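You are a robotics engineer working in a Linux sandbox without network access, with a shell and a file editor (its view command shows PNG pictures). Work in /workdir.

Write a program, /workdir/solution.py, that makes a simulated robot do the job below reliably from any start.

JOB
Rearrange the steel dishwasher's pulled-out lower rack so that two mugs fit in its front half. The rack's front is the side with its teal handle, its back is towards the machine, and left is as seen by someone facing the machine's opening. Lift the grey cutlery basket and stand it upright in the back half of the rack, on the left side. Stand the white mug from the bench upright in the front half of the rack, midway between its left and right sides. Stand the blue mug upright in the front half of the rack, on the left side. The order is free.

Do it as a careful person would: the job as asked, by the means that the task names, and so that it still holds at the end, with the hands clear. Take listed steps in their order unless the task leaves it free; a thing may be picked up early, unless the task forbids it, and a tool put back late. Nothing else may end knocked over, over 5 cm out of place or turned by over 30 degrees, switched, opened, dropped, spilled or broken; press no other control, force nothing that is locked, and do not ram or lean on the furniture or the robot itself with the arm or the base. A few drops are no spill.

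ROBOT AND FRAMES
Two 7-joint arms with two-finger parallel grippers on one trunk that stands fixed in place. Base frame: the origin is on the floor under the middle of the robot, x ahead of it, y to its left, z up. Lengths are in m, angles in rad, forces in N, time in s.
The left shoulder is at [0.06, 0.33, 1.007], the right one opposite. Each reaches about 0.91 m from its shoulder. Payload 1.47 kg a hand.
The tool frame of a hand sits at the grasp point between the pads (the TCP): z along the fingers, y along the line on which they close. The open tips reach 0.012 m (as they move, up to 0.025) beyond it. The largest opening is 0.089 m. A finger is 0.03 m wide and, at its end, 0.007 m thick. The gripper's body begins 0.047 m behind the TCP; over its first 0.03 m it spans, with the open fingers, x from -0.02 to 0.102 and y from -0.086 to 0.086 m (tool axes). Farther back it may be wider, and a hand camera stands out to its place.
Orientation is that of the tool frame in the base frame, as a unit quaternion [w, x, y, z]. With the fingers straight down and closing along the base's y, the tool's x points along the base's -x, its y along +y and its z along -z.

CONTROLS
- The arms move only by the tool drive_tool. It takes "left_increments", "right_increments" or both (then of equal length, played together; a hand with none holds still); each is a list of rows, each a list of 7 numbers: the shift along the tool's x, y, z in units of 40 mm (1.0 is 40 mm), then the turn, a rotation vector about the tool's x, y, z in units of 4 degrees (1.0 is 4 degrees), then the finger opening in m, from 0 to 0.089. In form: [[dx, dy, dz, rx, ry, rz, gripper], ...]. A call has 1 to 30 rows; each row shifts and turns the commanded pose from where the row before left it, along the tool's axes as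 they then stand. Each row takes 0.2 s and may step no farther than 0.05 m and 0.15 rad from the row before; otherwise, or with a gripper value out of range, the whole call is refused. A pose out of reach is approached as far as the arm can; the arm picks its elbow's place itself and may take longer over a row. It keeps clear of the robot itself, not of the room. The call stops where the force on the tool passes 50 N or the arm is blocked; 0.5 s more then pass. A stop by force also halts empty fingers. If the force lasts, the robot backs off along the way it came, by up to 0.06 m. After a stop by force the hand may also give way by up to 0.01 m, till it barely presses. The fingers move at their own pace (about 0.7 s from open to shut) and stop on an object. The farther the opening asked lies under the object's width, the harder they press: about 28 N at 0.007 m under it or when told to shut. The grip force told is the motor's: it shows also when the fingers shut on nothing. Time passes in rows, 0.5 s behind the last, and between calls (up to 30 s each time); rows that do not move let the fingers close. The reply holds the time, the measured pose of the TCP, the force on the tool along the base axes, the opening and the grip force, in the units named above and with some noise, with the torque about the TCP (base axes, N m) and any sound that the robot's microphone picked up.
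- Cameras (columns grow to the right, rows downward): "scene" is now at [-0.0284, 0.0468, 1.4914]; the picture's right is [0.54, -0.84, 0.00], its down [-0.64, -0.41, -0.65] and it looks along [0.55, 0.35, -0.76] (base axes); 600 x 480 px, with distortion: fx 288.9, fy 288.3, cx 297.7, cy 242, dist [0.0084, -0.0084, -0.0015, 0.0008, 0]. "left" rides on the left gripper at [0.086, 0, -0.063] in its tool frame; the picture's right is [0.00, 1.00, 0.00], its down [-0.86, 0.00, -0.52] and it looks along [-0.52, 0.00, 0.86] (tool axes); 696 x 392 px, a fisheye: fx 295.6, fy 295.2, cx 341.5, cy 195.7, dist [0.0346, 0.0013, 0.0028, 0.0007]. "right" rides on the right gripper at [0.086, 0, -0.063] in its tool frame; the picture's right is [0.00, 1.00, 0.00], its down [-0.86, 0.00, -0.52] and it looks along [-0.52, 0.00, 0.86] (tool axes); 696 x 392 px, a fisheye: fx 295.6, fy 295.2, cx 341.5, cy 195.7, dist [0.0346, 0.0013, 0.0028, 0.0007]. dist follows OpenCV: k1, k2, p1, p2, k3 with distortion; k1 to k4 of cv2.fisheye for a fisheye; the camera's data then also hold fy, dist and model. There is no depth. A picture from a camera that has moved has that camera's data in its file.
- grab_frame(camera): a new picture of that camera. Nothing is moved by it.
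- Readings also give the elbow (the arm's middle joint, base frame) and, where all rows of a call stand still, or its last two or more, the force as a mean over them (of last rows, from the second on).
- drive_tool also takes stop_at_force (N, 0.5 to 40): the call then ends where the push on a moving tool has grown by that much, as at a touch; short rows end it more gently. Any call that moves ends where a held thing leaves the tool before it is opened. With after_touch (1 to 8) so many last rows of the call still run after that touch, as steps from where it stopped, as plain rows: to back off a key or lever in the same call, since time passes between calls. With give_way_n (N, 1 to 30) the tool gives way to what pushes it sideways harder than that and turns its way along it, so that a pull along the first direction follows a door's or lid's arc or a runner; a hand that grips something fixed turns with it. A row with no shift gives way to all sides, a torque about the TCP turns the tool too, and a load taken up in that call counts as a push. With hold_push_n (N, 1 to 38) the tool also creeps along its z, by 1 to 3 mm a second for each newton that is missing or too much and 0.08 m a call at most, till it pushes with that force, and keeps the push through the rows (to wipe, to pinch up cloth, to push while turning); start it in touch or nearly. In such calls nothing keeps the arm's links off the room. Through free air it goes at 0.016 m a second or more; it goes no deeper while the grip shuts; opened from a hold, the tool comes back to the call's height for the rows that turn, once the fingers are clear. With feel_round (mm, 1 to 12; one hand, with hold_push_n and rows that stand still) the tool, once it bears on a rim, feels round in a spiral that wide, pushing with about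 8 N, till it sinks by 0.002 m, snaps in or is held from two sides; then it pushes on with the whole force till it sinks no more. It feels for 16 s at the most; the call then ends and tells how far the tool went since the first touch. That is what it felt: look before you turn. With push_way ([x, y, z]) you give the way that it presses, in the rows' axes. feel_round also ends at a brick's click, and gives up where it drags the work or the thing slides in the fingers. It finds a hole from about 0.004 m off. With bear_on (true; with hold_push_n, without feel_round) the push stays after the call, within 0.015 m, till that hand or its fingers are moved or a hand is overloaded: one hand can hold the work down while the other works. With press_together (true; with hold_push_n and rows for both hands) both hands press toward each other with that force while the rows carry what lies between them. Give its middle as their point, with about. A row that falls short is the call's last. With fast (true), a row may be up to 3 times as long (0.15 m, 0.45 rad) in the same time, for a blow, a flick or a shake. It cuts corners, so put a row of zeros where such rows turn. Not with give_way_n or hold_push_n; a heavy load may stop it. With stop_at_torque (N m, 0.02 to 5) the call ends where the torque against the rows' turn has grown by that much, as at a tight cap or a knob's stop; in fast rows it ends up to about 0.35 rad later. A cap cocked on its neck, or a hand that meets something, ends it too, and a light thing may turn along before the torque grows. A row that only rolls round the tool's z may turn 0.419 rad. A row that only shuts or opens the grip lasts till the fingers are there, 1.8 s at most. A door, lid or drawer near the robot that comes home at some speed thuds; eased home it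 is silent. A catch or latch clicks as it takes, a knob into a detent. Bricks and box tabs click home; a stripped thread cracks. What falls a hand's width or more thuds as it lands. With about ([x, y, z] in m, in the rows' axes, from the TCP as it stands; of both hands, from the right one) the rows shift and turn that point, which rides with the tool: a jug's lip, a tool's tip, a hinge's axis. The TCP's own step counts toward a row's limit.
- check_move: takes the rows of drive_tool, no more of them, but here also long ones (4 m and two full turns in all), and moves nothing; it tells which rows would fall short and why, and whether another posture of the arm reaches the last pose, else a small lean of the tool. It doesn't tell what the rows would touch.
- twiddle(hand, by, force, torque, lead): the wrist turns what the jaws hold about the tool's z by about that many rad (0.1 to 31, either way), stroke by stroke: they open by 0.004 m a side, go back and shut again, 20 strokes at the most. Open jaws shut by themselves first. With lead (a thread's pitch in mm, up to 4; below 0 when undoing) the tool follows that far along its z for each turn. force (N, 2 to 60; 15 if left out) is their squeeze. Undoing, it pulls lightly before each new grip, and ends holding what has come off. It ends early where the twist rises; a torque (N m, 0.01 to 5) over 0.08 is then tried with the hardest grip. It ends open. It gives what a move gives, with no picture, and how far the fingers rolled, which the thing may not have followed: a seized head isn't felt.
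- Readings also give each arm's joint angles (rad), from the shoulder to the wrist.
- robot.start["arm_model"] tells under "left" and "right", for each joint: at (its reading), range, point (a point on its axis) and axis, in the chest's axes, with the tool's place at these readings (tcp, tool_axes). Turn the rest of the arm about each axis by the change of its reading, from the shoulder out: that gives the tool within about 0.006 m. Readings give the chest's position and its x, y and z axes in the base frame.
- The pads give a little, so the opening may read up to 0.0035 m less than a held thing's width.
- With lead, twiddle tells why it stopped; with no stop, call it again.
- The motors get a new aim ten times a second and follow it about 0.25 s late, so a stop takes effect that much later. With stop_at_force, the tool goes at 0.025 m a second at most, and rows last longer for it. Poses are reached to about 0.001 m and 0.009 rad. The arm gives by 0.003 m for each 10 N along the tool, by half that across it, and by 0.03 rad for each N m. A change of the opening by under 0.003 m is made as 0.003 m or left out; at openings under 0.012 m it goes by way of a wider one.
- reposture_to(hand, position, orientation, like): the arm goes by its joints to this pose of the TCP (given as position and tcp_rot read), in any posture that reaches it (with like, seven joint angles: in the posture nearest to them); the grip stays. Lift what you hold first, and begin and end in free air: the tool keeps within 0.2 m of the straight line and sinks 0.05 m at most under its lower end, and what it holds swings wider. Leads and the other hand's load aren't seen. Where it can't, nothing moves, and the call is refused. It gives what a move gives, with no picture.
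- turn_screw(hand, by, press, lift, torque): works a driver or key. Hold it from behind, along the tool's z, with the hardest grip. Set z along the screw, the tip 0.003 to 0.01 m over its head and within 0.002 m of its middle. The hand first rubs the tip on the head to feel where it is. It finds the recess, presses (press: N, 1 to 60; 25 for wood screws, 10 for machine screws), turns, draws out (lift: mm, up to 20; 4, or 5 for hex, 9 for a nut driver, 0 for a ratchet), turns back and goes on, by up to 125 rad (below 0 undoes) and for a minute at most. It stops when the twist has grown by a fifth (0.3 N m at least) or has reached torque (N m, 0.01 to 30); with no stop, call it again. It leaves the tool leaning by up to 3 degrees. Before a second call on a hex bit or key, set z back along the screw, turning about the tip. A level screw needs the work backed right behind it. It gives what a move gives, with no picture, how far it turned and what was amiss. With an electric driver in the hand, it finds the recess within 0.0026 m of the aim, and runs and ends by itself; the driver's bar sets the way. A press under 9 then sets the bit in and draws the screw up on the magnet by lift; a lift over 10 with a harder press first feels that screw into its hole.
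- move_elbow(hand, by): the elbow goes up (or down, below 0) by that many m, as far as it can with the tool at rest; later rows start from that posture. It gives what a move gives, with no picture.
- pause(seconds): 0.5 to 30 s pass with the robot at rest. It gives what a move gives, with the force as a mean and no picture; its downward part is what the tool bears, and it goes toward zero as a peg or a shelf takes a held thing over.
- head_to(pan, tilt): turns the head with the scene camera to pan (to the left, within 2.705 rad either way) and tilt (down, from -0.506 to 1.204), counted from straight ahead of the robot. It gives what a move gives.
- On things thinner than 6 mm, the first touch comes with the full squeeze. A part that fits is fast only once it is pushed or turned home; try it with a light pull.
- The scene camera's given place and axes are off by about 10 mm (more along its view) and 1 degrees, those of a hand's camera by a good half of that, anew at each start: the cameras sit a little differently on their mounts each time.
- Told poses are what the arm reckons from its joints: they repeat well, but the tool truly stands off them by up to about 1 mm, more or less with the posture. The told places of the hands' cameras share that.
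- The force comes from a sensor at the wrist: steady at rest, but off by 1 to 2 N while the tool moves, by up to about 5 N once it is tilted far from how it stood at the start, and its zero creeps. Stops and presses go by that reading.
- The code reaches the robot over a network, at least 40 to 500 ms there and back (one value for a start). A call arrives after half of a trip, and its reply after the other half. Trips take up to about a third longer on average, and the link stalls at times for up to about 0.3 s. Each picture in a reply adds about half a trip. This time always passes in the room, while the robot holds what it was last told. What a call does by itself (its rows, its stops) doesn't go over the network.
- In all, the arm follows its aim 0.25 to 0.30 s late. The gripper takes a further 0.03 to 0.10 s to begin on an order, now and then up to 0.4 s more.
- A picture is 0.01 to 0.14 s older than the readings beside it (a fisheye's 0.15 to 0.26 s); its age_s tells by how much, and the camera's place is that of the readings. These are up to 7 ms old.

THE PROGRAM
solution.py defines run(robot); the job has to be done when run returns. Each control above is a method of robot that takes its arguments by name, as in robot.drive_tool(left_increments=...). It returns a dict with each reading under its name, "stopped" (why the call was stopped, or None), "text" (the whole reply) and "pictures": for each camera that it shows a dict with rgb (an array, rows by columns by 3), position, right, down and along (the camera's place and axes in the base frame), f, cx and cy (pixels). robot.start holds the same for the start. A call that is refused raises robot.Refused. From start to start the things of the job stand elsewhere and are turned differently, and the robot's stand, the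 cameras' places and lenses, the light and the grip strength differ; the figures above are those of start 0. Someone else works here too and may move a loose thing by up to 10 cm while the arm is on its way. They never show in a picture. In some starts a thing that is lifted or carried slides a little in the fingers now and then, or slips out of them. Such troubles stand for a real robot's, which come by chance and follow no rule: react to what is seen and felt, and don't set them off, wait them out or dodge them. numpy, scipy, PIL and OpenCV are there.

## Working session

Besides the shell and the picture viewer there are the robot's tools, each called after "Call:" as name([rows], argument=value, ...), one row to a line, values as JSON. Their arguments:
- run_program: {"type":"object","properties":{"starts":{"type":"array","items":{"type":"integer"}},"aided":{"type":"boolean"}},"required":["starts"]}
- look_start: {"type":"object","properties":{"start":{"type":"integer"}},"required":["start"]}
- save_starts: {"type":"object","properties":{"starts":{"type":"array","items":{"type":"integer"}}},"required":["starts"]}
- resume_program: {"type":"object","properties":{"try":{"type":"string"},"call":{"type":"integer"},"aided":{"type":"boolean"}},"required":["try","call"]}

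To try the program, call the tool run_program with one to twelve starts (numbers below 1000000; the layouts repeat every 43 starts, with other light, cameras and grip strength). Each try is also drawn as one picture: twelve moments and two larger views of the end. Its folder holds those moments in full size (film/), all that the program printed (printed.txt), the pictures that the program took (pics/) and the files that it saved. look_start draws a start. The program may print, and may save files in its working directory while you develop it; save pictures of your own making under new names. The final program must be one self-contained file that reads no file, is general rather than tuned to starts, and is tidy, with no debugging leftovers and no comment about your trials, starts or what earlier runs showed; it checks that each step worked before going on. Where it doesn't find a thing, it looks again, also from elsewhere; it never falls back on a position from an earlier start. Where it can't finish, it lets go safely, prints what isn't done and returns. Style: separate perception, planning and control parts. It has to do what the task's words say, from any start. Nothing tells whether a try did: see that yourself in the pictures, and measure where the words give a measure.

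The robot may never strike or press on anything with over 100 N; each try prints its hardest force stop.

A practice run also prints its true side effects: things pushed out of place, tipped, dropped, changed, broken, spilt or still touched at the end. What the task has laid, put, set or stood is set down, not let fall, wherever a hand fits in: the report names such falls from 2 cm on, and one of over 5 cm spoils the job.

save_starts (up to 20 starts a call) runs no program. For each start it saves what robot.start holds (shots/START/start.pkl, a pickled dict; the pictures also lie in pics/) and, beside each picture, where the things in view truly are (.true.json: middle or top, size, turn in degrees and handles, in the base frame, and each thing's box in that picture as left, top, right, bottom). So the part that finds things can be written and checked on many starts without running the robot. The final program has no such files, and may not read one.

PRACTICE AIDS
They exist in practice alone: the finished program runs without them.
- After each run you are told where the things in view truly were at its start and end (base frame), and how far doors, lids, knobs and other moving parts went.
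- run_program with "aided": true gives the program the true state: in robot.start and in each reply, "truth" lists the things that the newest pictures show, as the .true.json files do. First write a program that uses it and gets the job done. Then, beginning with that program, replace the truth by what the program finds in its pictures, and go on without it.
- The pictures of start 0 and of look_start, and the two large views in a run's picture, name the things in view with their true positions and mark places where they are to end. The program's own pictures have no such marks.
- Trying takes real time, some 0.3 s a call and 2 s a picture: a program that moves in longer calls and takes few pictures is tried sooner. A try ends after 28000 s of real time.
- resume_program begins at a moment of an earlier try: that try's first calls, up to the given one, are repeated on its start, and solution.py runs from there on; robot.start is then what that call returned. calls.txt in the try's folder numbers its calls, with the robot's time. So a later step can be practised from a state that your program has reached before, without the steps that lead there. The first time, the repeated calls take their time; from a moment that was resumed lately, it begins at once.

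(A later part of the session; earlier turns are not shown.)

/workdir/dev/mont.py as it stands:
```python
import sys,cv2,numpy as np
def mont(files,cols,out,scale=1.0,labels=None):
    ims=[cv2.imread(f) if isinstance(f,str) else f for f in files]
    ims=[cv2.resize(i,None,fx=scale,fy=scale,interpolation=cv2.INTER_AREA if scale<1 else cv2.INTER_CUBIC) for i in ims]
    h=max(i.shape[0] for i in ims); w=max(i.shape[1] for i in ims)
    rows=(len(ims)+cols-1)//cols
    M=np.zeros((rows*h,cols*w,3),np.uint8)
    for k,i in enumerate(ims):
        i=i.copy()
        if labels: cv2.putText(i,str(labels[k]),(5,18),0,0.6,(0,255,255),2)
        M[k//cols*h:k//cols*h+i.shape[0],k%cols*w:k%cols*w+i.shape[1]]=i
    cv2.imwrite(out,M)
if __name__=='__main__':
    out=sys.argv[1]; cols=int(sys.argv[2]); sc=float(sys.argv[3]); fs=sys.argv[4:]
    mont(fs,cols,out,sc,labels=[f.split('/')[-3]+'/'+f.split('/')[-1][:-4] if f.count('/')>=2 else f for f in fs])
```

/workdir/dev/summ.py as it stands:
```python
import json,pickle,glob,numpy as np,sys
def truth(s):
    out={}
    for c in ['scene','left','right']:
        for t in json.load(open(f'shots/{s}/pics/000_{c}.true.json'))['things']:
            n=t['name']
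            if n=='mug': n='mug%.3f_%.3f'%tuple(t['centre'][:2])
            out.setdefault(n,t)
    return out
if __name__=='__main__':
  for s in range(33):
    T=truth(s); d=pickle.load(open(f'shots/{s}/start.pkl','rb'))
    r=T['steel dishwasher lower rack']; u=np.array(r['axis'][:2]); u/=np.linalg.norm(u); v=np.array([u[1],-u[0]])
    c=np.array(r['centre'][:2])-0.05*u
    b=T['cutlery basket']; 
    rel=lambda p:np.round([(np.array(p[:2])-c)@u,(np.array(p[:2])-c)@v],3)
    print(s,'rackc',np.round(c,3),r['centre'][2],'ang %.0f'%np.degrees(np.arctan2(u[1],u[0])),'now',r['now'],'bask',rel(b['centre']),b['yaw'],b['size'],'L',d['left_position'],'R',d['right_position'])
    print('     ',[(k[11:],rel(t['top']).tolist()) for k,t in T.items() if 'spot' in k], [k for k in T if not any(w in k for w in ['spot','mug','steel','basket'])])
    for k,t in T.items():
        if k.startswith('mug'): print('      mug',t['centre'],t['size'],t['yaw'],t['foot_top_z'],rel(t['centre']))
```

```bash
cd /workdir && cat src/c_plan.py
```

```text
# ======================================================================================
# Planning
# ======================================================================================

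# Heights above the rack's floor: of the empty tool, and of the foot of what it carries.
TRAVEL_Z = 0.27
MUG_CARRY_Z = 0.16
BASKET_CARRY_Z = 0.088
CLEAR_OF_MACHINE_X = 0.02
BASKET_GOAL = Pose([np.mean(TINE_ROWS_X[:2]), -0.151, 0.0])
# The floor between the tine rows is too open for a mug; in front of the last row its wires lie close.
MUG_GOALS = {"white": np.array([0.193, 0.0, 0.0]), "blue": np.array([0.196, -0.155, 0.0])}
MUG_APPROACH_X = 0.199
PINCH_OPENING = 0.034
RELEASE_OPENING = 0.024
MAX_ROLL = np.radians(146)
USUAL_JOINTS = np.array([0.0, 0.0, 0.0, 1.6, 0.0, 1.55, 0.0])
PARKING_POINT = np.array([0.33, -0.42, 1.15])
REST_POINT = np.array([0.52, 0.45, 1.15])
ELBOW_SWING = 0.8
FINGER_ROOM = 0.005


def bearing_from_shoulder(point):
    return np.arctan2(point[1] - SHOULDER[1], point[0] - SHOULDER[0])


def wrist_roll(tool):
    """About how far the wrist's last joint is turned from its middle."""
    return wrap(tool.yaw - bearing_from_shoulder(tool.p) - 0.15)


def stretch(tool):
    """The distance from the shoulder to the wrist's middle."""
    axis = tool.R[:, 2]
    offset = tool.p - WRIST_BEHIND_TOOL * axis - SHOULDER
    return np.linalg.norm(offset - WRIST_OFFSET * unit(offset - (offset @ axis) * axis))


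def in_reach(tool):
    return ARM_REACH[0] < stretch(tool) < ARM_REACH[1] and abs(wrist_roll(tool)) < MAX_ROLL


def eased(tool):
    """The pose with its fingers tipped away from the shoulder by as much as it takes to reach it."""
    axis = np.cross(unit((tool.p - SHOULDER) * [1, 1, 0]), UP)
    poses = [Pose(tool.p, turn(angle * axis) @ tool.R) for angle in np.arange(0.0, 0.6, 0.02)]
    return next((pose for pose in poses if stretch(pose) < ARM_REACH[1]), poses[-1])


class ArmModel:
    """Works out postures of the left arm in which its elbow keeps off the machine."""

    def __init__(self, start):
        model, chest = start["arm_model"]["left"], np.array(start["chest position"])
        self.angles, self.limits = np.array(model["at"]), np.array(model["range"])
        self.points, self.axes = model["point"] + chest, unit(np.array(model["axis"]))
        self.tool = Pose(model["tcp"] + chest, Rotation.from_matrix(np.transpose(model["tool_axes"])).as_matrix())

    def tool_at(self, angles):
        moved = Pose()
        for point, R in zip(self.points, turn(self.axes * (angles - self.angles)[:, None])):
            moved = moved @ Pose(point - R @ point, R)
        return moved @ self.tool

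    def posture(self, goal):
        """The joint angles that put the tool at the goal; the farther left, the more the elbow is swung to the right."""
        bearing = bearing_from_shoulder(goal.p)

        def misses(angles):
            error = goal.inverse() @ self.tool_at(angles)
            swing = np.clip(bearing, 0.0, ELBOW_SWING) * np.sin(2 * np.arctan(angles[1] / 0.3))
            return np.r_[5 * error.p, turn_vector(error.R), 0.05 * (angles[2] + swing)]

        guess = USUAL_JOINTS + [-bearing, 0, 0, 0, 0, 0, wrist_roll(goal)]
        low, high = (self.limits + [0.05, -0.05]).T
        return least_squares(misses, np.clip(guess, low, high), bounds=(low, high), xtol=1e-4).x

    def stations(self, start, goal, halvings=4):
        """Poses and postures on the straight way, so close that the tool hardly leaves it between them."""
        joints = self.posture(goal)
        if halvings == 0 or abs(joints - self.posture(start))[:6].max() < 0.36:
            return [(goal, joints)]
        middle = between(start, goal, 0.5)
        return self.stations(start, middle, halvings - 1) + self.stations(middle, goal, halvings - 1)


def survey_poses(rack):
    """Views of the rack's floor with the hand turned three ways; the last one is above the basket."""
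    return [eased(rack @ Pose.fingers_down(point, np.radians(yaw), lean)) for point, yaw, lean in (
        ((0.11, -0.16, 0.31), 0, 0.0), ((0.12, -0.15, 0.31), 90, 0.0),
        ((0.12, -0.15, 0.31), 180, 0.35), ((0.15, -0.04, 0.31), 180, 0.4))]


def view_from_above(point, rack, start):
    """A tool pose that holds the camera at this point, looking down, and is easy to reach from the start."""
    choices = []
    for yaw in np.radians(np.arange(0, 360, 10)):
        tool = Pose.fingers_down(point, yaw, 0.4)
        tool = tool.shifted(-tool.R @ CAMERA_IN_TOOL)
        wrist = tool([0, 0, -WRIST_BEHIND_TOOL])
        strain = (max(0.0, stretch(tool) - 0.58) + max(0.0, 0.42 - np.linalg.norm((wrist - SHOULDER)[:2]))
                  + max(0.0, CLEAR_OF_MACHINE_X - rack.inverse()(wrist)[0]))
        if abs(wrist_roll(tool)) < MAX_ROLL - 0.2:
            choices.append((-100 * strain - abs(wrist_roll(tool) - wrist_roll(start)), tool))
    return eased(best_of(choices))


def basket_grip(basket, rack):
    """The basket's pose with x toward the rack's front, and the tool on its handle in that frame.

    The hand leans back so that the wrist keeps away from the machine.
    """
    if abs(wrap(basket.yaw - rack.yaw)) > np.pi / 2:
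        basket = basket @ Pose.upright((0, 0, 0), np.pi)
    return basket, basket.inverse() @ eased(basket @ Pose.fingers_down((0.0, 0.0, 0.2), np.pi, 0.17))


def basket_route(basket, rack):
    """Up and along the tine rows until it is free of them; and the way on, to the left and then back."""
    place = rack.inverse()(basket.p)
    sideways = np.clip(BASKET_GOAL.p[1] - place[1], -0.09, 0.09)
    lift = [basket.shifted(rack.R @ [0.0, sideways / 10, 0.012]), basket.shifted(rack.R @ [0.0, sideways, BASKET_CARRY_Z])]
    corner = Pose([min(place[0], 0.07), BASKET_GOAL.p[1] + 0.015, BASKET_CARRY_Z])
    return lift, [rack @ corner, rack @ BASKET_GOAL.shifted(BASKET_CARRY_Z * UP)]


def mug_route(mug, goal, rack):
    """Straight up, then in over the rack's side and behind its handle."""
    return [mug.shifted((RACK_HEIGHT + MUG_CARRY_Z - mug.p[2]) * UP),
            rack @ Pose([0.16, -0.2, MUG_CARRY_Z], goal.R), rack @ Pose([0.16, goal.p[1], MUG_CARRY_Z], goal.R)]


def room_for(boxes, pose, obstacles):
    """The least gap between boxes that come straight down to this pose and the obstacle points."""
    near = obstacles[np.linalg.norm((obstacles - pose.p)[:, :2], axis=1) < 0.16]
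    lowered = np.vstack([near - drop * UP for drop in np.arange(0.0, 0.2, 0.04)])
    return gap_to_boxes(pose.inverse()(lowered), boxes)


@dataclass
class MugPlan:
    grip: Pose    # the tool in the mug's frame
    goal: Pose    # the mug in the rack's frame
    score: float


def merit(room):
    """The first centimetre of room counts most."""
    return min(room, 0.02) + 3 * min(room, 0.012)


class MugPlanner:
    """Chooses where to pinch a mug's wall and which way the mug is to face. It works in the rack's frame.

    `standing` holds points on the things in the rack; pinches near the points in `refused` are left out.
    """

    PINCHES = [Pose.fingers_down(Pose.upright((0, 0, 0), bearing)([MUG_WALL_RADIUS, 0.0, MUG_HEIGHT - 0.01]), bearing + side)
               for bearing, side in product(np.radians(np.arange(70, 291, 10)), np.radians([-90, 90]))]

    def __init__(self, colour, rack, standing, refused):
        self.rack, self.refused = rack, refused
        self.obstacles = np.vstack([RACK_SKIN, *standing])
        self.placings = list(self._placings(colour))

    def _placings(self, colour):
        """For each pinch, the best way to stand the mug at its goal, with the handle away from the other mug."""
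        place = MUG_GOALS[colour]
        away = unit(2 * place - sum(MUG_GOALS.values()))
        goals = [Pose.upright(place, yaw) for yaw in np.radians(np.arange(0, 360, 10))]
        handle_rooms = [room_for([MUG_HANDLE_BOX], goal, self.obstacles) for goal in goals]
        for grip in self.PINCHES:
            plans = []
            for goal, handle_room in zip(goals, handle_rooms):
                above = goal.shifted([-0.015, 0.0, MUG_CARRY_Z])
                if handle_room > FINGER_ROOM and all(in_reach(self.rack @ pose @ grip) for pose in (goal, above)):
                    hand_room = room_for(hand_boxes(RELEASE_OPENING), goal @ grip, self.obstacles)
                    score = merit(handle_room) + merit(hand_room) + 0.008 * goal.R[:, 0] @ away - 0.1 * abs(grip.p[1])
                    plans += [MugPlan(grip, goal, score)] if hand_room > FINGER_ROOM else []
            if plans:
                yield max(plans, key=lambda plan: plan.score)

    def _room(self, mug, grip):
        tool = mug @ grip
        if not in_reach(self.rack @ tool) or any(distance(self.rack @ tool, pose) < 0.025 for pose in self.refused):
            return -1.0
        return room_for(hand_boxes(PINCH_OPENING), tool, self.obstacles)

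    def direct(self, mug, least_room=FINGER_ROOM):
        """The best plan that takes the mug to its goal in one grip, or None."""
        rooms = [(self._room(mug, plan.grip), plan) for plan in self.placings]
        choices = [(plan.score + merit(room) + 0.5 * min(stretch(self.rack @ mug @ plan.grip), 0.2), plan)
                   for room, plan in rooms if room > least_room]
        return best_of(choices) if choices else None

    def aside(self, mug, clutter):
        """A short move on the bench after which there is a direct plan, or None.

        `clutter` tells for some points what share of them is not on bare bench.
        """
        moves = []
        for x, y, yaw in product((-0.02, 0.0, 0.02, 0.04, 0.06), (0.0, -0.02, -0.04, -0.06), np.radians(np.arange(-90, 91, 30))):
            way = [Pose.upright(mug.p + share * np.array([x, y, 0.0]), mug.yaw + share * yaw) for share in (0.5, 1.0)]
            moves.append((clutter(np.vstack([pose(MUG_SKIN) for pose in way])) + np.hypot(x, y) + 0.02 * abs(yaw), way))
        grips = [grip for grip in self.PINCHES if self._room(mug, grip) > FINGER_ROOM]
        for cost, way in sorted(moves, key=lambda move: move[0]):
            if (grips and all(room_for([MUG_HANDLE_BOX], pose, self.obstacles) > 2 * FINGER_ROOM for pose in way)
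                    and self.direct(way[-1], 3 * FINGER_ROOM)):
                room, grip = max(((min(self._room(pose, grip) for pose in [mug, *way]), grip) for grip in grips),
                                 key=lambda choice: choice[0])
                if room > FINGER_ROOM:
                    return MugPlan(grip, way[-1], -cost)
        return None
```

```bash
cd /workdir && cat src/d_ctrl.py src/e_job.py
```

```text
# ======================================================================================
# Control
# ======================================================================================

class Hand:
    """One arm with its gripper."""

    ROW_SHIFT, ROW_TURN = 0.04, np.radians(4.0)
    MAX_ROWS, MAX_TURN = 30, 0.135

    def __init__(self, robot, side):
        self.robot, self.side = robot, side
        self.reading = robot.start
        self.order = FULL_OPENING

    @property
    def pose(self):
        w, x, y, z = self.reading[self.side + "_tcp_rot"]
        return Pose(self.reading[self.side + "_position"], Rotation.from_quat([x, y, z, w]).as_matrix())

    @property
    def opening(self):
        return self.reading[self.side + "_gripper_width"]

    @property
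    def joints(self):
        return np.array(self.reading[self.side + "_joint angles"])

    def look(self, mount=np.zeros(6)):
        picture = self.robot.grab_frame(camera=self.side)["pictures"][self.side]
        return hand_view(picture, self.pose, self.opening, mount)

    def move(self, *path, step=0.04):
        """Goes through free air and comes to rest at the last pose."""
        goal = path[-1]
        self._drive(self._rows(path, step) + self._still(2))
        if distance(self.pose, goal) > 0.003:
            self._drive(self._rows([goal], step) + self._still(2))
        if distance(self.pose, goal) > 0.012:
            raise Trouble("the arm fell short")

    def feel(self, *path, force=5.0):
        """Goes slowly along the path and tells whether a touch stopped it."""
        return self._drive(self._rows(path, 0.01) + self._still(1), stop_at_force=force)

    def swing_elbow(self, joints):
        """Brings the arm step by step into this posture while the tool keeps its pose."""
        pose, start = self.pose, self.joints
        for like in np.linspace(start, joints, int(abs(joints - start).max() / 0.4 + 1.5))[1:]:
            self.reposture(pose, like)

    def roll_wrist(self, angle):
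        """Turns the last joint alone to this angle."""
        change = angle - self.joints[6]
        if abs(change) > 0.2:
            self.reposture(self.pose.nudged([0, 0, 0, 0, 0, -change]), np.r_[self.joints[:6], angle])

    def set_opening(self, opening):
        self.order = opening
        self._drive(self._still(1))

    def reposture(self, pose, like):
        x, y, z, w = Rotation.from_matrix(pose.R).as_quat().tolist()
        self._call(self.robot.reposture_to, hand=self.side, position=pose.p.tolist(),
                   orientation=[w, x, y, z], like=like.tolist())

    def _still(self, count):
        return [[0.0] * 6 + [self.order]] * count

    def _rows(self, path, step):
        poses = [self.pose, *in_steps(self.pose, path, step, self.MAX_TURN)]
        changes = [before.inverse() @ after for before, after in zip(poses, poses[1:])]
        return [[*(change.p / self.ROW_SHIFT).tolist(), *(turn_vector(change.R) / self.ROW_TURN).tolist(), self.order]
                for change in changes]

    def _drive(self, rows, **options):
        parts = (rows[first:first + self.MAX_ROWS] for first in range(0, len(rows), self.MAX_ROWS))
        return any(self._call(self.robot.drive_tool, **{self.side + "_increments": part}, **options) for part in parts)

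    def _call(self, control, **arguments):
        """Returns True at the touch asked for; any other stop is a trouble."""
        try:
            self.reading = control(**arguments)
        except self.robot.Refused as refusal:
            raise Trouble(f"a move was refused: {refusal}") from refusal
        stopped = self.reading["stopped"]
        if stopped and "as much as was asked" not in stopped:
            raise Trouble(stopped)
        return bool(stopped)


# ======================================================================================
# The job
# ======================================================================================

@dataclass
class Kind:
    """How a kind of thing is seen and held."""
    lines: Lines
    skin: np.ndarray
    approach_opening: float
    release_opening: float
    held_widths: tuple
    hover: float


BASKET = Kind(BASKET_BARS, np.vstack([BASKET_BODY_SKIN, BASKET_HANDLE_SKIN]), 0.06, 0.06, (0.013, 0.025), 0.05)
MUG = Kind(MUG_RIM, MUG_SKIN, PINCH_OPENING, RELEASE_OPENING, (0.003, 0.012), 0.07)


class Job:
    def __init__(self, robot):
        self.robot = robot
        self.hand = Hand(robot, "left")
        self.arm = ArmModel(robot.start)
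        self.mount = np.zeros(6)
        self.rack = None
        self.standing = {}    # what is known to stand at its goal, with its pose in the rack's frame
        self.refused = []     # pinches at which the fingers met something
        self.held = None      # the kind of thing in the fingers
        self.grip = None      # the tool in the held thing's frame

    # ---- moving about

    def look(self):
        return self.hand.look(self.mount)

    def go(self, *path):
        """Goes straight through free air from posture to posture, which keeps the elbow where it belongs."""
        self.hand.swing_elbow(self.arm.posture(self.hand.pose))
        for goal in path:
            for pose, joints in self.arm.stations(self.hand.pose, goal):
                self.hand.reposture(pose, joints)

    def roll_and_go(self, *path):
        self.hand.roll_wrist(self.arm.posture(path[0])[6])
        self.go(*path)

    def way_up(self):
        """Straight up to a free height, then out from under the machine's top."""
        tool = self.rack.inverse() @ self.hand.pose
        raised = tool.shifted(max(0.0, TRAVEL_Z - tool.p[2]) * UP)
        out = raised.shifted([max(0.0, CLEAR_OF_MACHINE_X - tool.p[0]), 0.0, 0.0])
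        return [eased(self.rack @ pose) for before, pose in ((tool, raised), (raised, out)) if distance(before, pose) > 0.005]

    def rise(self):
        self.go(*self.way_up())

    def withdraw(self, height):
        """Exactly straight up from among the things."""
        self.hand.move(self.hand.pose.shifted(height * UP), step=0.025)

    def rest(self):
        """Takes the empty hand up and clear of everything."""
        rest = Pose.fingers_down(REST_POINT, bearing_from_shoulder(REST_POINT) + wrist_roll(self.hand.pose))
        self.hand.move(*self.way_up(), rest)

    def travel(self, goal):
        """Takes the empty hand over everything to a pose."""
        start = self.hand.pose
        if np.linalg.norm((goal.p - start.p)[:2]) > 0.08 or min(start.p[2], goal.p[2]) < RACK_HEIGHT + 0.2:
            self.rise()
            self.roll_and_go(eased(goal.shifted(max(0.0, RACK_HEIGHT + TRAVEL_Z - goal.p[2]) * UP)))
        if distance(self.hand.pose, goal) > 0.003:
            self.roll_and_go(goal)

    def look_down_from(self, point):
        self.travel(view_from_above(point, self.rack, self.hand.pose))
        return self.look()

    # ---- the rack

    def find_rack(self):
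        pictures = self.robot.start["pictures"]
        other_hand = Hand(self.robot, "right")
        other_hand.move(Pose(PARKING_POINT, other_hand.pose.R))
        self.rack = spot_rack(hand_view(pictures["left"], self.hand.pose, self.hand.opening), [View(pictures["scene"])])
        if self.rack is None:
            raise Trouble("the rack was not found")
        self.rest()
        views = []
        for pose in survey_poses(self.rack):
            self.travel(pose)
            views.append(self.look())
        fit = survey_rack(views, self.rack)
        self.rack, self.mount = fit.pose, fit.mount

    def in_rack(self):
        """Points on the things that stand at their goals, in the rack's frame."""
        return [pose((BASKET if name == "basket" else MUG).skin) for name, pose in self.standing.items()]

    # ---- taking and putting

    def confirm(self, kind, pose):
        fit = align([self.look()], kind.lines, pose, (0.005, 0.005, 0.0, 0.0, 0.0, 0.03 * (kind is BASKET)))
        print('DBG confirm', round(fit.support, 2), round(fit.coverage, 2), (pose.inverse() @ fit.pose).p.round(4))
        if fit.support < 0.5 or distance(fit.pose, pose) > 0.006:
            raise Trouble("it is no longer where it was seen")
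        return fit.pose

    def take(self, kind, pose, grip):
        """Comes down on a thing and grips it, looking before each step whether it is still there."""
        self.hand.set_opening(kind.approach_opening)
        self.travel(eased((pose @ grip).shifted(kind.hover * UP)))
        pose = self.confirm(kind, pose)
        if self.hand.feel((pose @ grip).shifted(0.7 * kind.hover * UP), pose @ grip):
            self.refused.append(pose @ grip)
            raise Trouble("the fingers met something on their way down")
        pose = self.confirm(kind, pose)
        self.hand.set_opening(0.0)
        if not kind.held_widths[0] < self.hand.opening < kind.held_widths[1]:
            self.hand.set_opening(kind.approach_opening)
            raise Trouble("the fingers did not close on it")
        self.held, self.grip = kind, pose.inverse() @ self.hand.pose

    def held_pose(self):
        return self.hand.pose @ self.grip.inverse()

    def review_hold(self):
        """Sees anew how the thing sits in the fingers, and where the rack is."""
        view = self.look()
        if self.hand.opening < self.held.held_widths[0]:
            raise Trouble("it slipped out of the fingers")
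        pose = track_held(view, self.held.lines, self.held_pose(), self.hand.pose)
        if pose is not None:
            self.grip = pose.inverse() @ self.hand.pose
        self.rack = track_rack(view.without(self.held_pose()(self.held.skin)), self.rack)

    def tool_for(self, pose, shift=(0.0, 0.0, 0.0)):
        """The tool's pose that brings the held thing to this pose in the rack's frame."""
        return self.rack @ pose.shifted(shift) @ self.grip

    def let_go(self):
        kind, self.held = self.held, None
        self.hand.set_opening(kind.release_opening)
        self.withdraw(kind.hover)

    def lower(self, goal, stations):
        """Lowers the held thing by way of `stations` (shifts from the goal) and lets go once it stands."""
        for _ in range(3):
            self.review_hold()
            touched = self.hand.feel(*(self.tool_for(goal, shift) for shift in [*stations, -0.008 * UP]))
            self.review_hold()
            pose = self.rack.inverse() @ self.held_pose()
            print('DBG lowered', touched, (pose.p - goal.p).round(4), np.degrees(pose.tilt).round(1))
            if touched and pose.tilt < 0.08 and (abs(pose.p - goal.p) < [0.006, 0.012, 0.006]).all():
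                self.let_go()
                return
            self.hand.move(self.hand.pose.shifted(max(0.0, stations[0][2] - pose.p[2]) * UP), step=0.015)
        raise Trouble("it would not stand at its place")

    def recover(self):
        """After a trouble: sets down what is still held and takes the hand up."""
        if self.held and self.hand.opening > self.held.held_widths[0]:
            self.hand.feel(self.hand.pose.shifted(-0.3 * UP))
        if self.held:
            self.let_go()
        self.rise()

    # ---- the basket

    def locate_basket(self):
        for place in ((0.07, -0.04), (0.05, -0.15), (0.07, 0.05)):
            self.travel(eased(self.rack @ Pose.fingers_down((place[0] + 0.06, place[1], 0.32), np.pi, 0.35)))
            view = self.look()
            basket = find_basket(view, self.rack, (0.14, 0.2), np.radians([0, -6, 6]))
            if basket is not None:
                return basket
        raise Trouble("it was not found")

    def move_basket(self):
        basket, grip = basket_grip(self.locate_basket(), self.rack)
        self.take(BASKET, basket, grip)
        lift, carry = basket_route(self.held_pose(), self.rack)
        self.hand.move(*(pose @ self.grip for pose in lift), step=0.02)
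        self.review_hold()
        self.go(*(pose @ self.grip for pose in carry))
        self.lower(BASKET_GOAL, [0.082 * UP])

    def check_basket(self):
        self.travel(eased(self.rack @ Pose.fingers_down((0.04, BASKET_GOAL.p[1], 0.3), np.pi, 0.6)))
        basket = find_basket(self.look(), self.rack @ BASKET_GOAL, (0.03, 0.07))
        if basket is not None:
            pose = self.rack.inverse() @ basket
            if pose.tilt < 0.1 and (abs(pose.p - BASKET_GOAL.p) < [0.02, 0.04, 0.012]).all():
                return pose
        return None

    # ---- the mugs

    def inspect_mug(self, colour, rough):
        """Looks at a mug from straight above; returns its pose, or None if it is not there."""
        view = self.look_down_from([*rough.p[:2], max(rough.p[2] + 0.39, RACK_HEIGHT + 0.27)])
        rims = find_rims(view, rough, (0.02, 0.02))
        return turn_to_handle(view, rims[0].pose, colour) if rims else None

    def locate_mug(self, colour):
        bench = self.rack @ Pose([0.25, -0.5, BENCH_Z])
        for place in ((0.28, -0.54), (0.28, -0.42), (0.3, -0.7), (0.18, -0.5)):
            view = self.look_down_from(self.rack([*place, 0.37]))
            for rim in find_rims(view, bench, (0.3, 0.34)):
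                blue = blueness(view, rim.pose)
                if np.isnan(blue) or (blue > 0.35) == (colour == "blue"):
                    mug = self.inspect_mug(colour, rim.pose)
                    if mug is not None:
                        return mug
        raise Trouble("it was not found")

    def shift_mug(self, mug, planner):
        """Moves a mug a little on the bench, to where the fingers have room for the right pinch."""
        view = self.look().without(mug(MUG_BODY_SKIN), mug(box_skin(*MUG_HANDLE_BOX)))
        busy = clutter_layer(view)
        plan = planner.aside(self.rack.inverse() @ mug, lambda points: np.nan_to_num(view.read(busy, self.rack(points))).mean())
        if plan is None:
            raise Trouble("there is no room for the fingers")
        print('DBG aside', plan.goal.p - self.rack.inverse()(mug.p), np.degrees(plan.goal.yaw - mug.yaw + self.rack.yaw), plan.score)
        self.take(MUG, mug, plan.grip)
        self.hand.move(self.hand.pose.shifted(0.015 * UP), self.tool_for(plan.goal, 0.015 * UP), step=0.015)
        self.lower(plan.goal, [0.012 * UP])

    def move_mug(self, colour):
        mug = self.locate_mug(colour)
        planner = MugPlanner(colour, self.rack, self.in_rack(), self.refused)
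        plan = planner.direct(self.rack.inverse() @ mug)
        if plan is None:
            self.shift_mug(mug, planner)
            return
        self.take(MUG, mug, plan.grip)
        lifted, entry, over = (pose @ self.grip for pose in mug_route(self.held_pose(), plan.goal, self.rack))
        self.withdraw(MUG.hover)
        self.go(lifted)
        self.roll_and_go(entry, over)
        self.review_hold()
        ahead = MUG_APPROACH_X - plan.goal.p[0]
        self.hand.move(self.tool_for(plan.goal, [ahead - 0.01, 0, 0.1]), step=0.03)
        self.lower(plan.goal, [(ahead, 0, 0.085), (ahead, 0, 0.022), (0, 0, 0.012)])

    def check_mug(self, colour):
        goal = self.rack @ Pose(MUG_GOALS[colour])
        mug = self.inspect_mug(colour, goal)
        return None if mug is None else self.rack.inverse() @ mug

    # ---- all of it

    def move(self, name):
        self.move_basket() if name == "basket" else self.move_mug(name)

    def check(self, name):
        pose = self.check_basket() if name == "basket" else self.check_mug(name)
        self.standing.pop(name, None)
        if pose is not None:
            self.standing[name] = pose


def run(robot):
    job = Job(robot)
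    job.find_rack()
    for name in ("basket", "white", "blue"):
        for _ in range(4):
            try:
                job.move(name)
            except Trouble as trouble:
                print(f"{name}: {trouble}")
                job.recover()
            job.check(name)
            if name in job.standing:
                break
    print("standing:", list(job.standing))
```

```bash
cd /workdir && cat dev/aid.py dev/load.py dev/t15.py
```

```text
# ---- development layer
import pickle as _pk
np.set_printoptions(suppress=True, precision=4, linewidth=200)
_LOG = []; _JOB = []; _LAST = [{}]
def _true_things(reading):
    out = []
    for t in reading.get('truth', []) or []:
        if t['name'] == 'mug': out.append(('mug', Pose.upright([*t['centre'][:2], t['foot_top_z'][0]], np.radians(t['yaw'])) @ Pose([-0.019, 0, 0]), t))
        if t['name'] == 'cutlery basket': out.append(('basket', Pose.upright([*t['centre'][:2], t['foot_top_z'][0]], np.radians(t['yaw'])), t))
        if t['name'].endswith('lower rack'): out.append(('rack', Pose.upright([*t['centre'][:2], 0.837], np.radians(-15)) @ Pose([-0.0495, 0, 0]), t))
    return out
def _err(tag, kind, pose):
    if pose is None: print('ERR', tag, kind, None); return
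    c = [(distance(p, pose), p, t) for k, p, t in _true_things(_LAST[0]) if k == kind]
    if c:
        _, p, t = min(c, key=lambda x: x[0])
        print('ERR', tag, kind, (1000 * (pose.p - p.p)).round(1), 'yaw', round(np.degrees(wrap(pose.yaw - p.yaw)), 1), 'tilt', round(np.degrees(pose.tilt), 1), t.get('tilt'))
_init = Job.__init__
def _i(self, robot): _init(self, robot); _JOB.append(self)
Job.__init__ = _i
_look = Hand.look
def _l(self, mount=np.zeros(6)):
    import sys
    v = _look(self, mount); f = sys._getframe(1); names = []
    while f and len(names) < 4: names.append(f.f_code.co_name); f = f.f_back
    j = _JOB[0]; r = {**self.reading, **_LAST[0]}; pk = lambda p: None if p is None else (p.p, p.R)
    tag = '<'.join(n for n in names if n not in ('look', 'look_down_from') and not n.startswith('_'))
    _LOG.append(dict(tag=tag, t=r['time_s'], pic={k: x for k, x in r['pictures'][self.side].items()}, tool=pk(self.pose), opening=self.opening, mount=mount, rack=pk(j.rack), grip=pk(j.grip), truth=r.get('truth')))
    print('LOOK', len(_LOG) - 1, tag, r['time_s'], 'q', r['left_joint angles'], 'w', self.opening)
    return v
Hand.look = _l
_drv = Hand._call
def _d(self, rows, **o):
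    try: return _drv(self, rows, **o)
    finally:
        if self.reading['stopped'] and 'as was asked' not in self.reading['stopped']:
            print('STOP', self.reading['time_s'], self.reading['stopped'], (_JOB[0].rack.inverse() @ self.pose).p if _JOB[0].rack else None, self.reading['left_joint angles'])
Hand._call = _d
def _wrap(name, after):
    f = getattr(Job, name)
    def g(self, *a, **k):
        r = f(self, *a, **k); after(self, r, *a); return r
    setattr(Job, name, g)
_wrap('find_rack', lambda s, r: (_err('survey', 'rack', s.rack), print('mount', s.mount)))
_wrap('locate_basket', lambda s, r: _err('locate', 'basket', r))
_wrap('inspect_mug', lambda s, r, *a: _err('inspect', 'mug', r))
_wrap('confirm', lambda s, r, k, p: _err('confirm', 'mug' if k is MUG else 'basket', r))
_wrap('review_hold', lambda s, r: (_err('held', 'mug' if s.held is MUG else 'basket', s.held_pose()), print('GRIP', s.grip.p, np.degrees(s.grip.tilt).round(1))))
_run = run
def run(robot):
    class R:
        def __getattr__(s, n): return getattr(robot, n)
        def grab_frame(s, **k): _LAST[0] = robot.grab_frame(**k); return _LAST[0]
    try: _run(R())
    finally:
        for e in _LOG: e['pic']['rgb'] = cv2.imencode('.png', np.asarray(e['pic']['rgb']))[1]
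        _pk.dump(_LOG, open('log.pkl', 'wb'))
import sys,json,pickle,glob,time,cv2,numpy as np
sys.path.insert(0,'dev')
np.set_printoptions(suppress=True,precision=4,linewidth=160)
import os
src=''.join(open(f).read() for f in sorted(glob.glob('src/*.py')))
exec(compile(src,'all_src','exec'))
from summ import truth
def tool_of(d,side='left'):
    w,x,y,z=d[side+'_tcp_rot']; return Pose(d[side+'_position'],Rotation.from_quat([x,y,z,w]).as_matrix())
def true_rack(s):
    r=truth(s%43)['steel dishwasher lower rack']; return Pose.upright([*r['centre'][:2],0.837],np.radians(-15))@Pose([-0.0495,0,0])
def pic(path):
    d=json.load(open(path+'.json')); d['rgb']=cv2.imread(path+'.png')[...,::-1].copy(); return d
CAMR=np.array([[0,1,0],[-0.8552,0,-0.5184],[-0.5184,0,0.8552]]).T
def hv(path,opening,mount=np.zeros(6)):
    d=pic(path); v=View(d); tool=v.told@Pose([0.0863,0,-0.0633],CAMR).inverse()
    h=hand_view(d,tool,opening,mount); h.rgb=d['rgb']; h.tool=tool; return h
def draw(v,clouds,scale=1.0):
    im=v.rgb[...,::-1].copy(); im[v.open<0.5]=im[v.open<0.5]//2+np.array([60,0,60],np.uint8)
    im=cv2.resize(im,None,fx=scale,fy=scale,interpolation=cv2.INTER_CUBIC)
    for c,col in zip(clouds,[(0,0,255),(0,255,0),(255,255,0),(0,255,255)]*3):
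        for p in v.project(c).reshape(-1,2): cv2.circle(im,(int((p[0]+.5)*scale),int((p[1]+.5)*scale)),1,col,-1)
    return im
def load_log(run):
    L=pickle.load(open(glob.glob(f'runs/{run:03d}_*')[0]+'/log.pkl','rb'))
    for e in L:
        e['pic']['rgb']=cv2.imdecode(e['pic']['rgb'],1); e['tool']=Pose(*e['tool'])
        for k in ('rack','grip'): e[k]=None if e[k] is None else Pose(*e[k])
    return L
def view_of(e,mount=None):
    v=hand_view(e['pic'],e['tool'],e['opening'],e['mount'] if mount is None else mount); v.rgb=e['pic']['rgb']; return v
def things(e,name):
    out=[]
    for t in e['truth'] or []:
        if t['name']=='mug'==name: out.append(Pose.upright([*t['centre'][:2],t['foot_top_z'][0]],np.radians(t['yaw']))@Pose([-0.019,0,0]))
        if t['name']=='cutlery basket' and name=='basket': out.append(Pose.upright([*t['centre'][:2],t['foot_top_z'][0]],np.radians(t['yaw']-90)))
        if t['name'].endswith('lower rack') and name=='rack': out.append(Pose.upright([*t['centre'][:2],0.837],np.radians(-15))@Pose([-0.0495,0,0]))
    return out
def crop(v,point,size,clouds=(),out=400):
    c=v.project(point); r=max(12,int(size/np.linalg.norm(point-v.pose.p)*v.focal[0])); s=out/(2*r)
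    A=np.array([[s,0,out/2-s*c[0]],[0,s,out/2-s*c[1]]]); im=cv2.warpAffine(v.rgb[...,::-1].copy(),A,(out,out),flags=cv2.INTER_CUBIC)
    for cl,col in zip(clouds,[(0,0,255),(0,255,0),(255,255,0),(0,255,255)]*3):
        for p in v.project(cl).reshape(-1,2)@A[:,:2].T+A[:,2]: cv2.circle(im,(int(round(p[0])),int(round(p[1]))),1,col,-1)
    return im
from mont import mont
exec(open('dev/load.py').read())
L=load_log(14); ims=[]
for i,k in ((12,0),(13,0),(14,0),(12,1),(52,1),(53,1),(54,1),(55,2),(57,2),(58,2)):
    e=L[i]; v=view_of(e); ms=things(e,'mug'); m=min(ms,key=lambda m:abs(m.p[1]-(0.29,0.0,0.56)[k]))
    ims.append(crop(v,m([0,0,0.08]),0.085,[m(circle(0.039,0.095,24)),m(circle(0.0335,0.095,24))],out=320))
mont(ims,5,'v/a.png')
```

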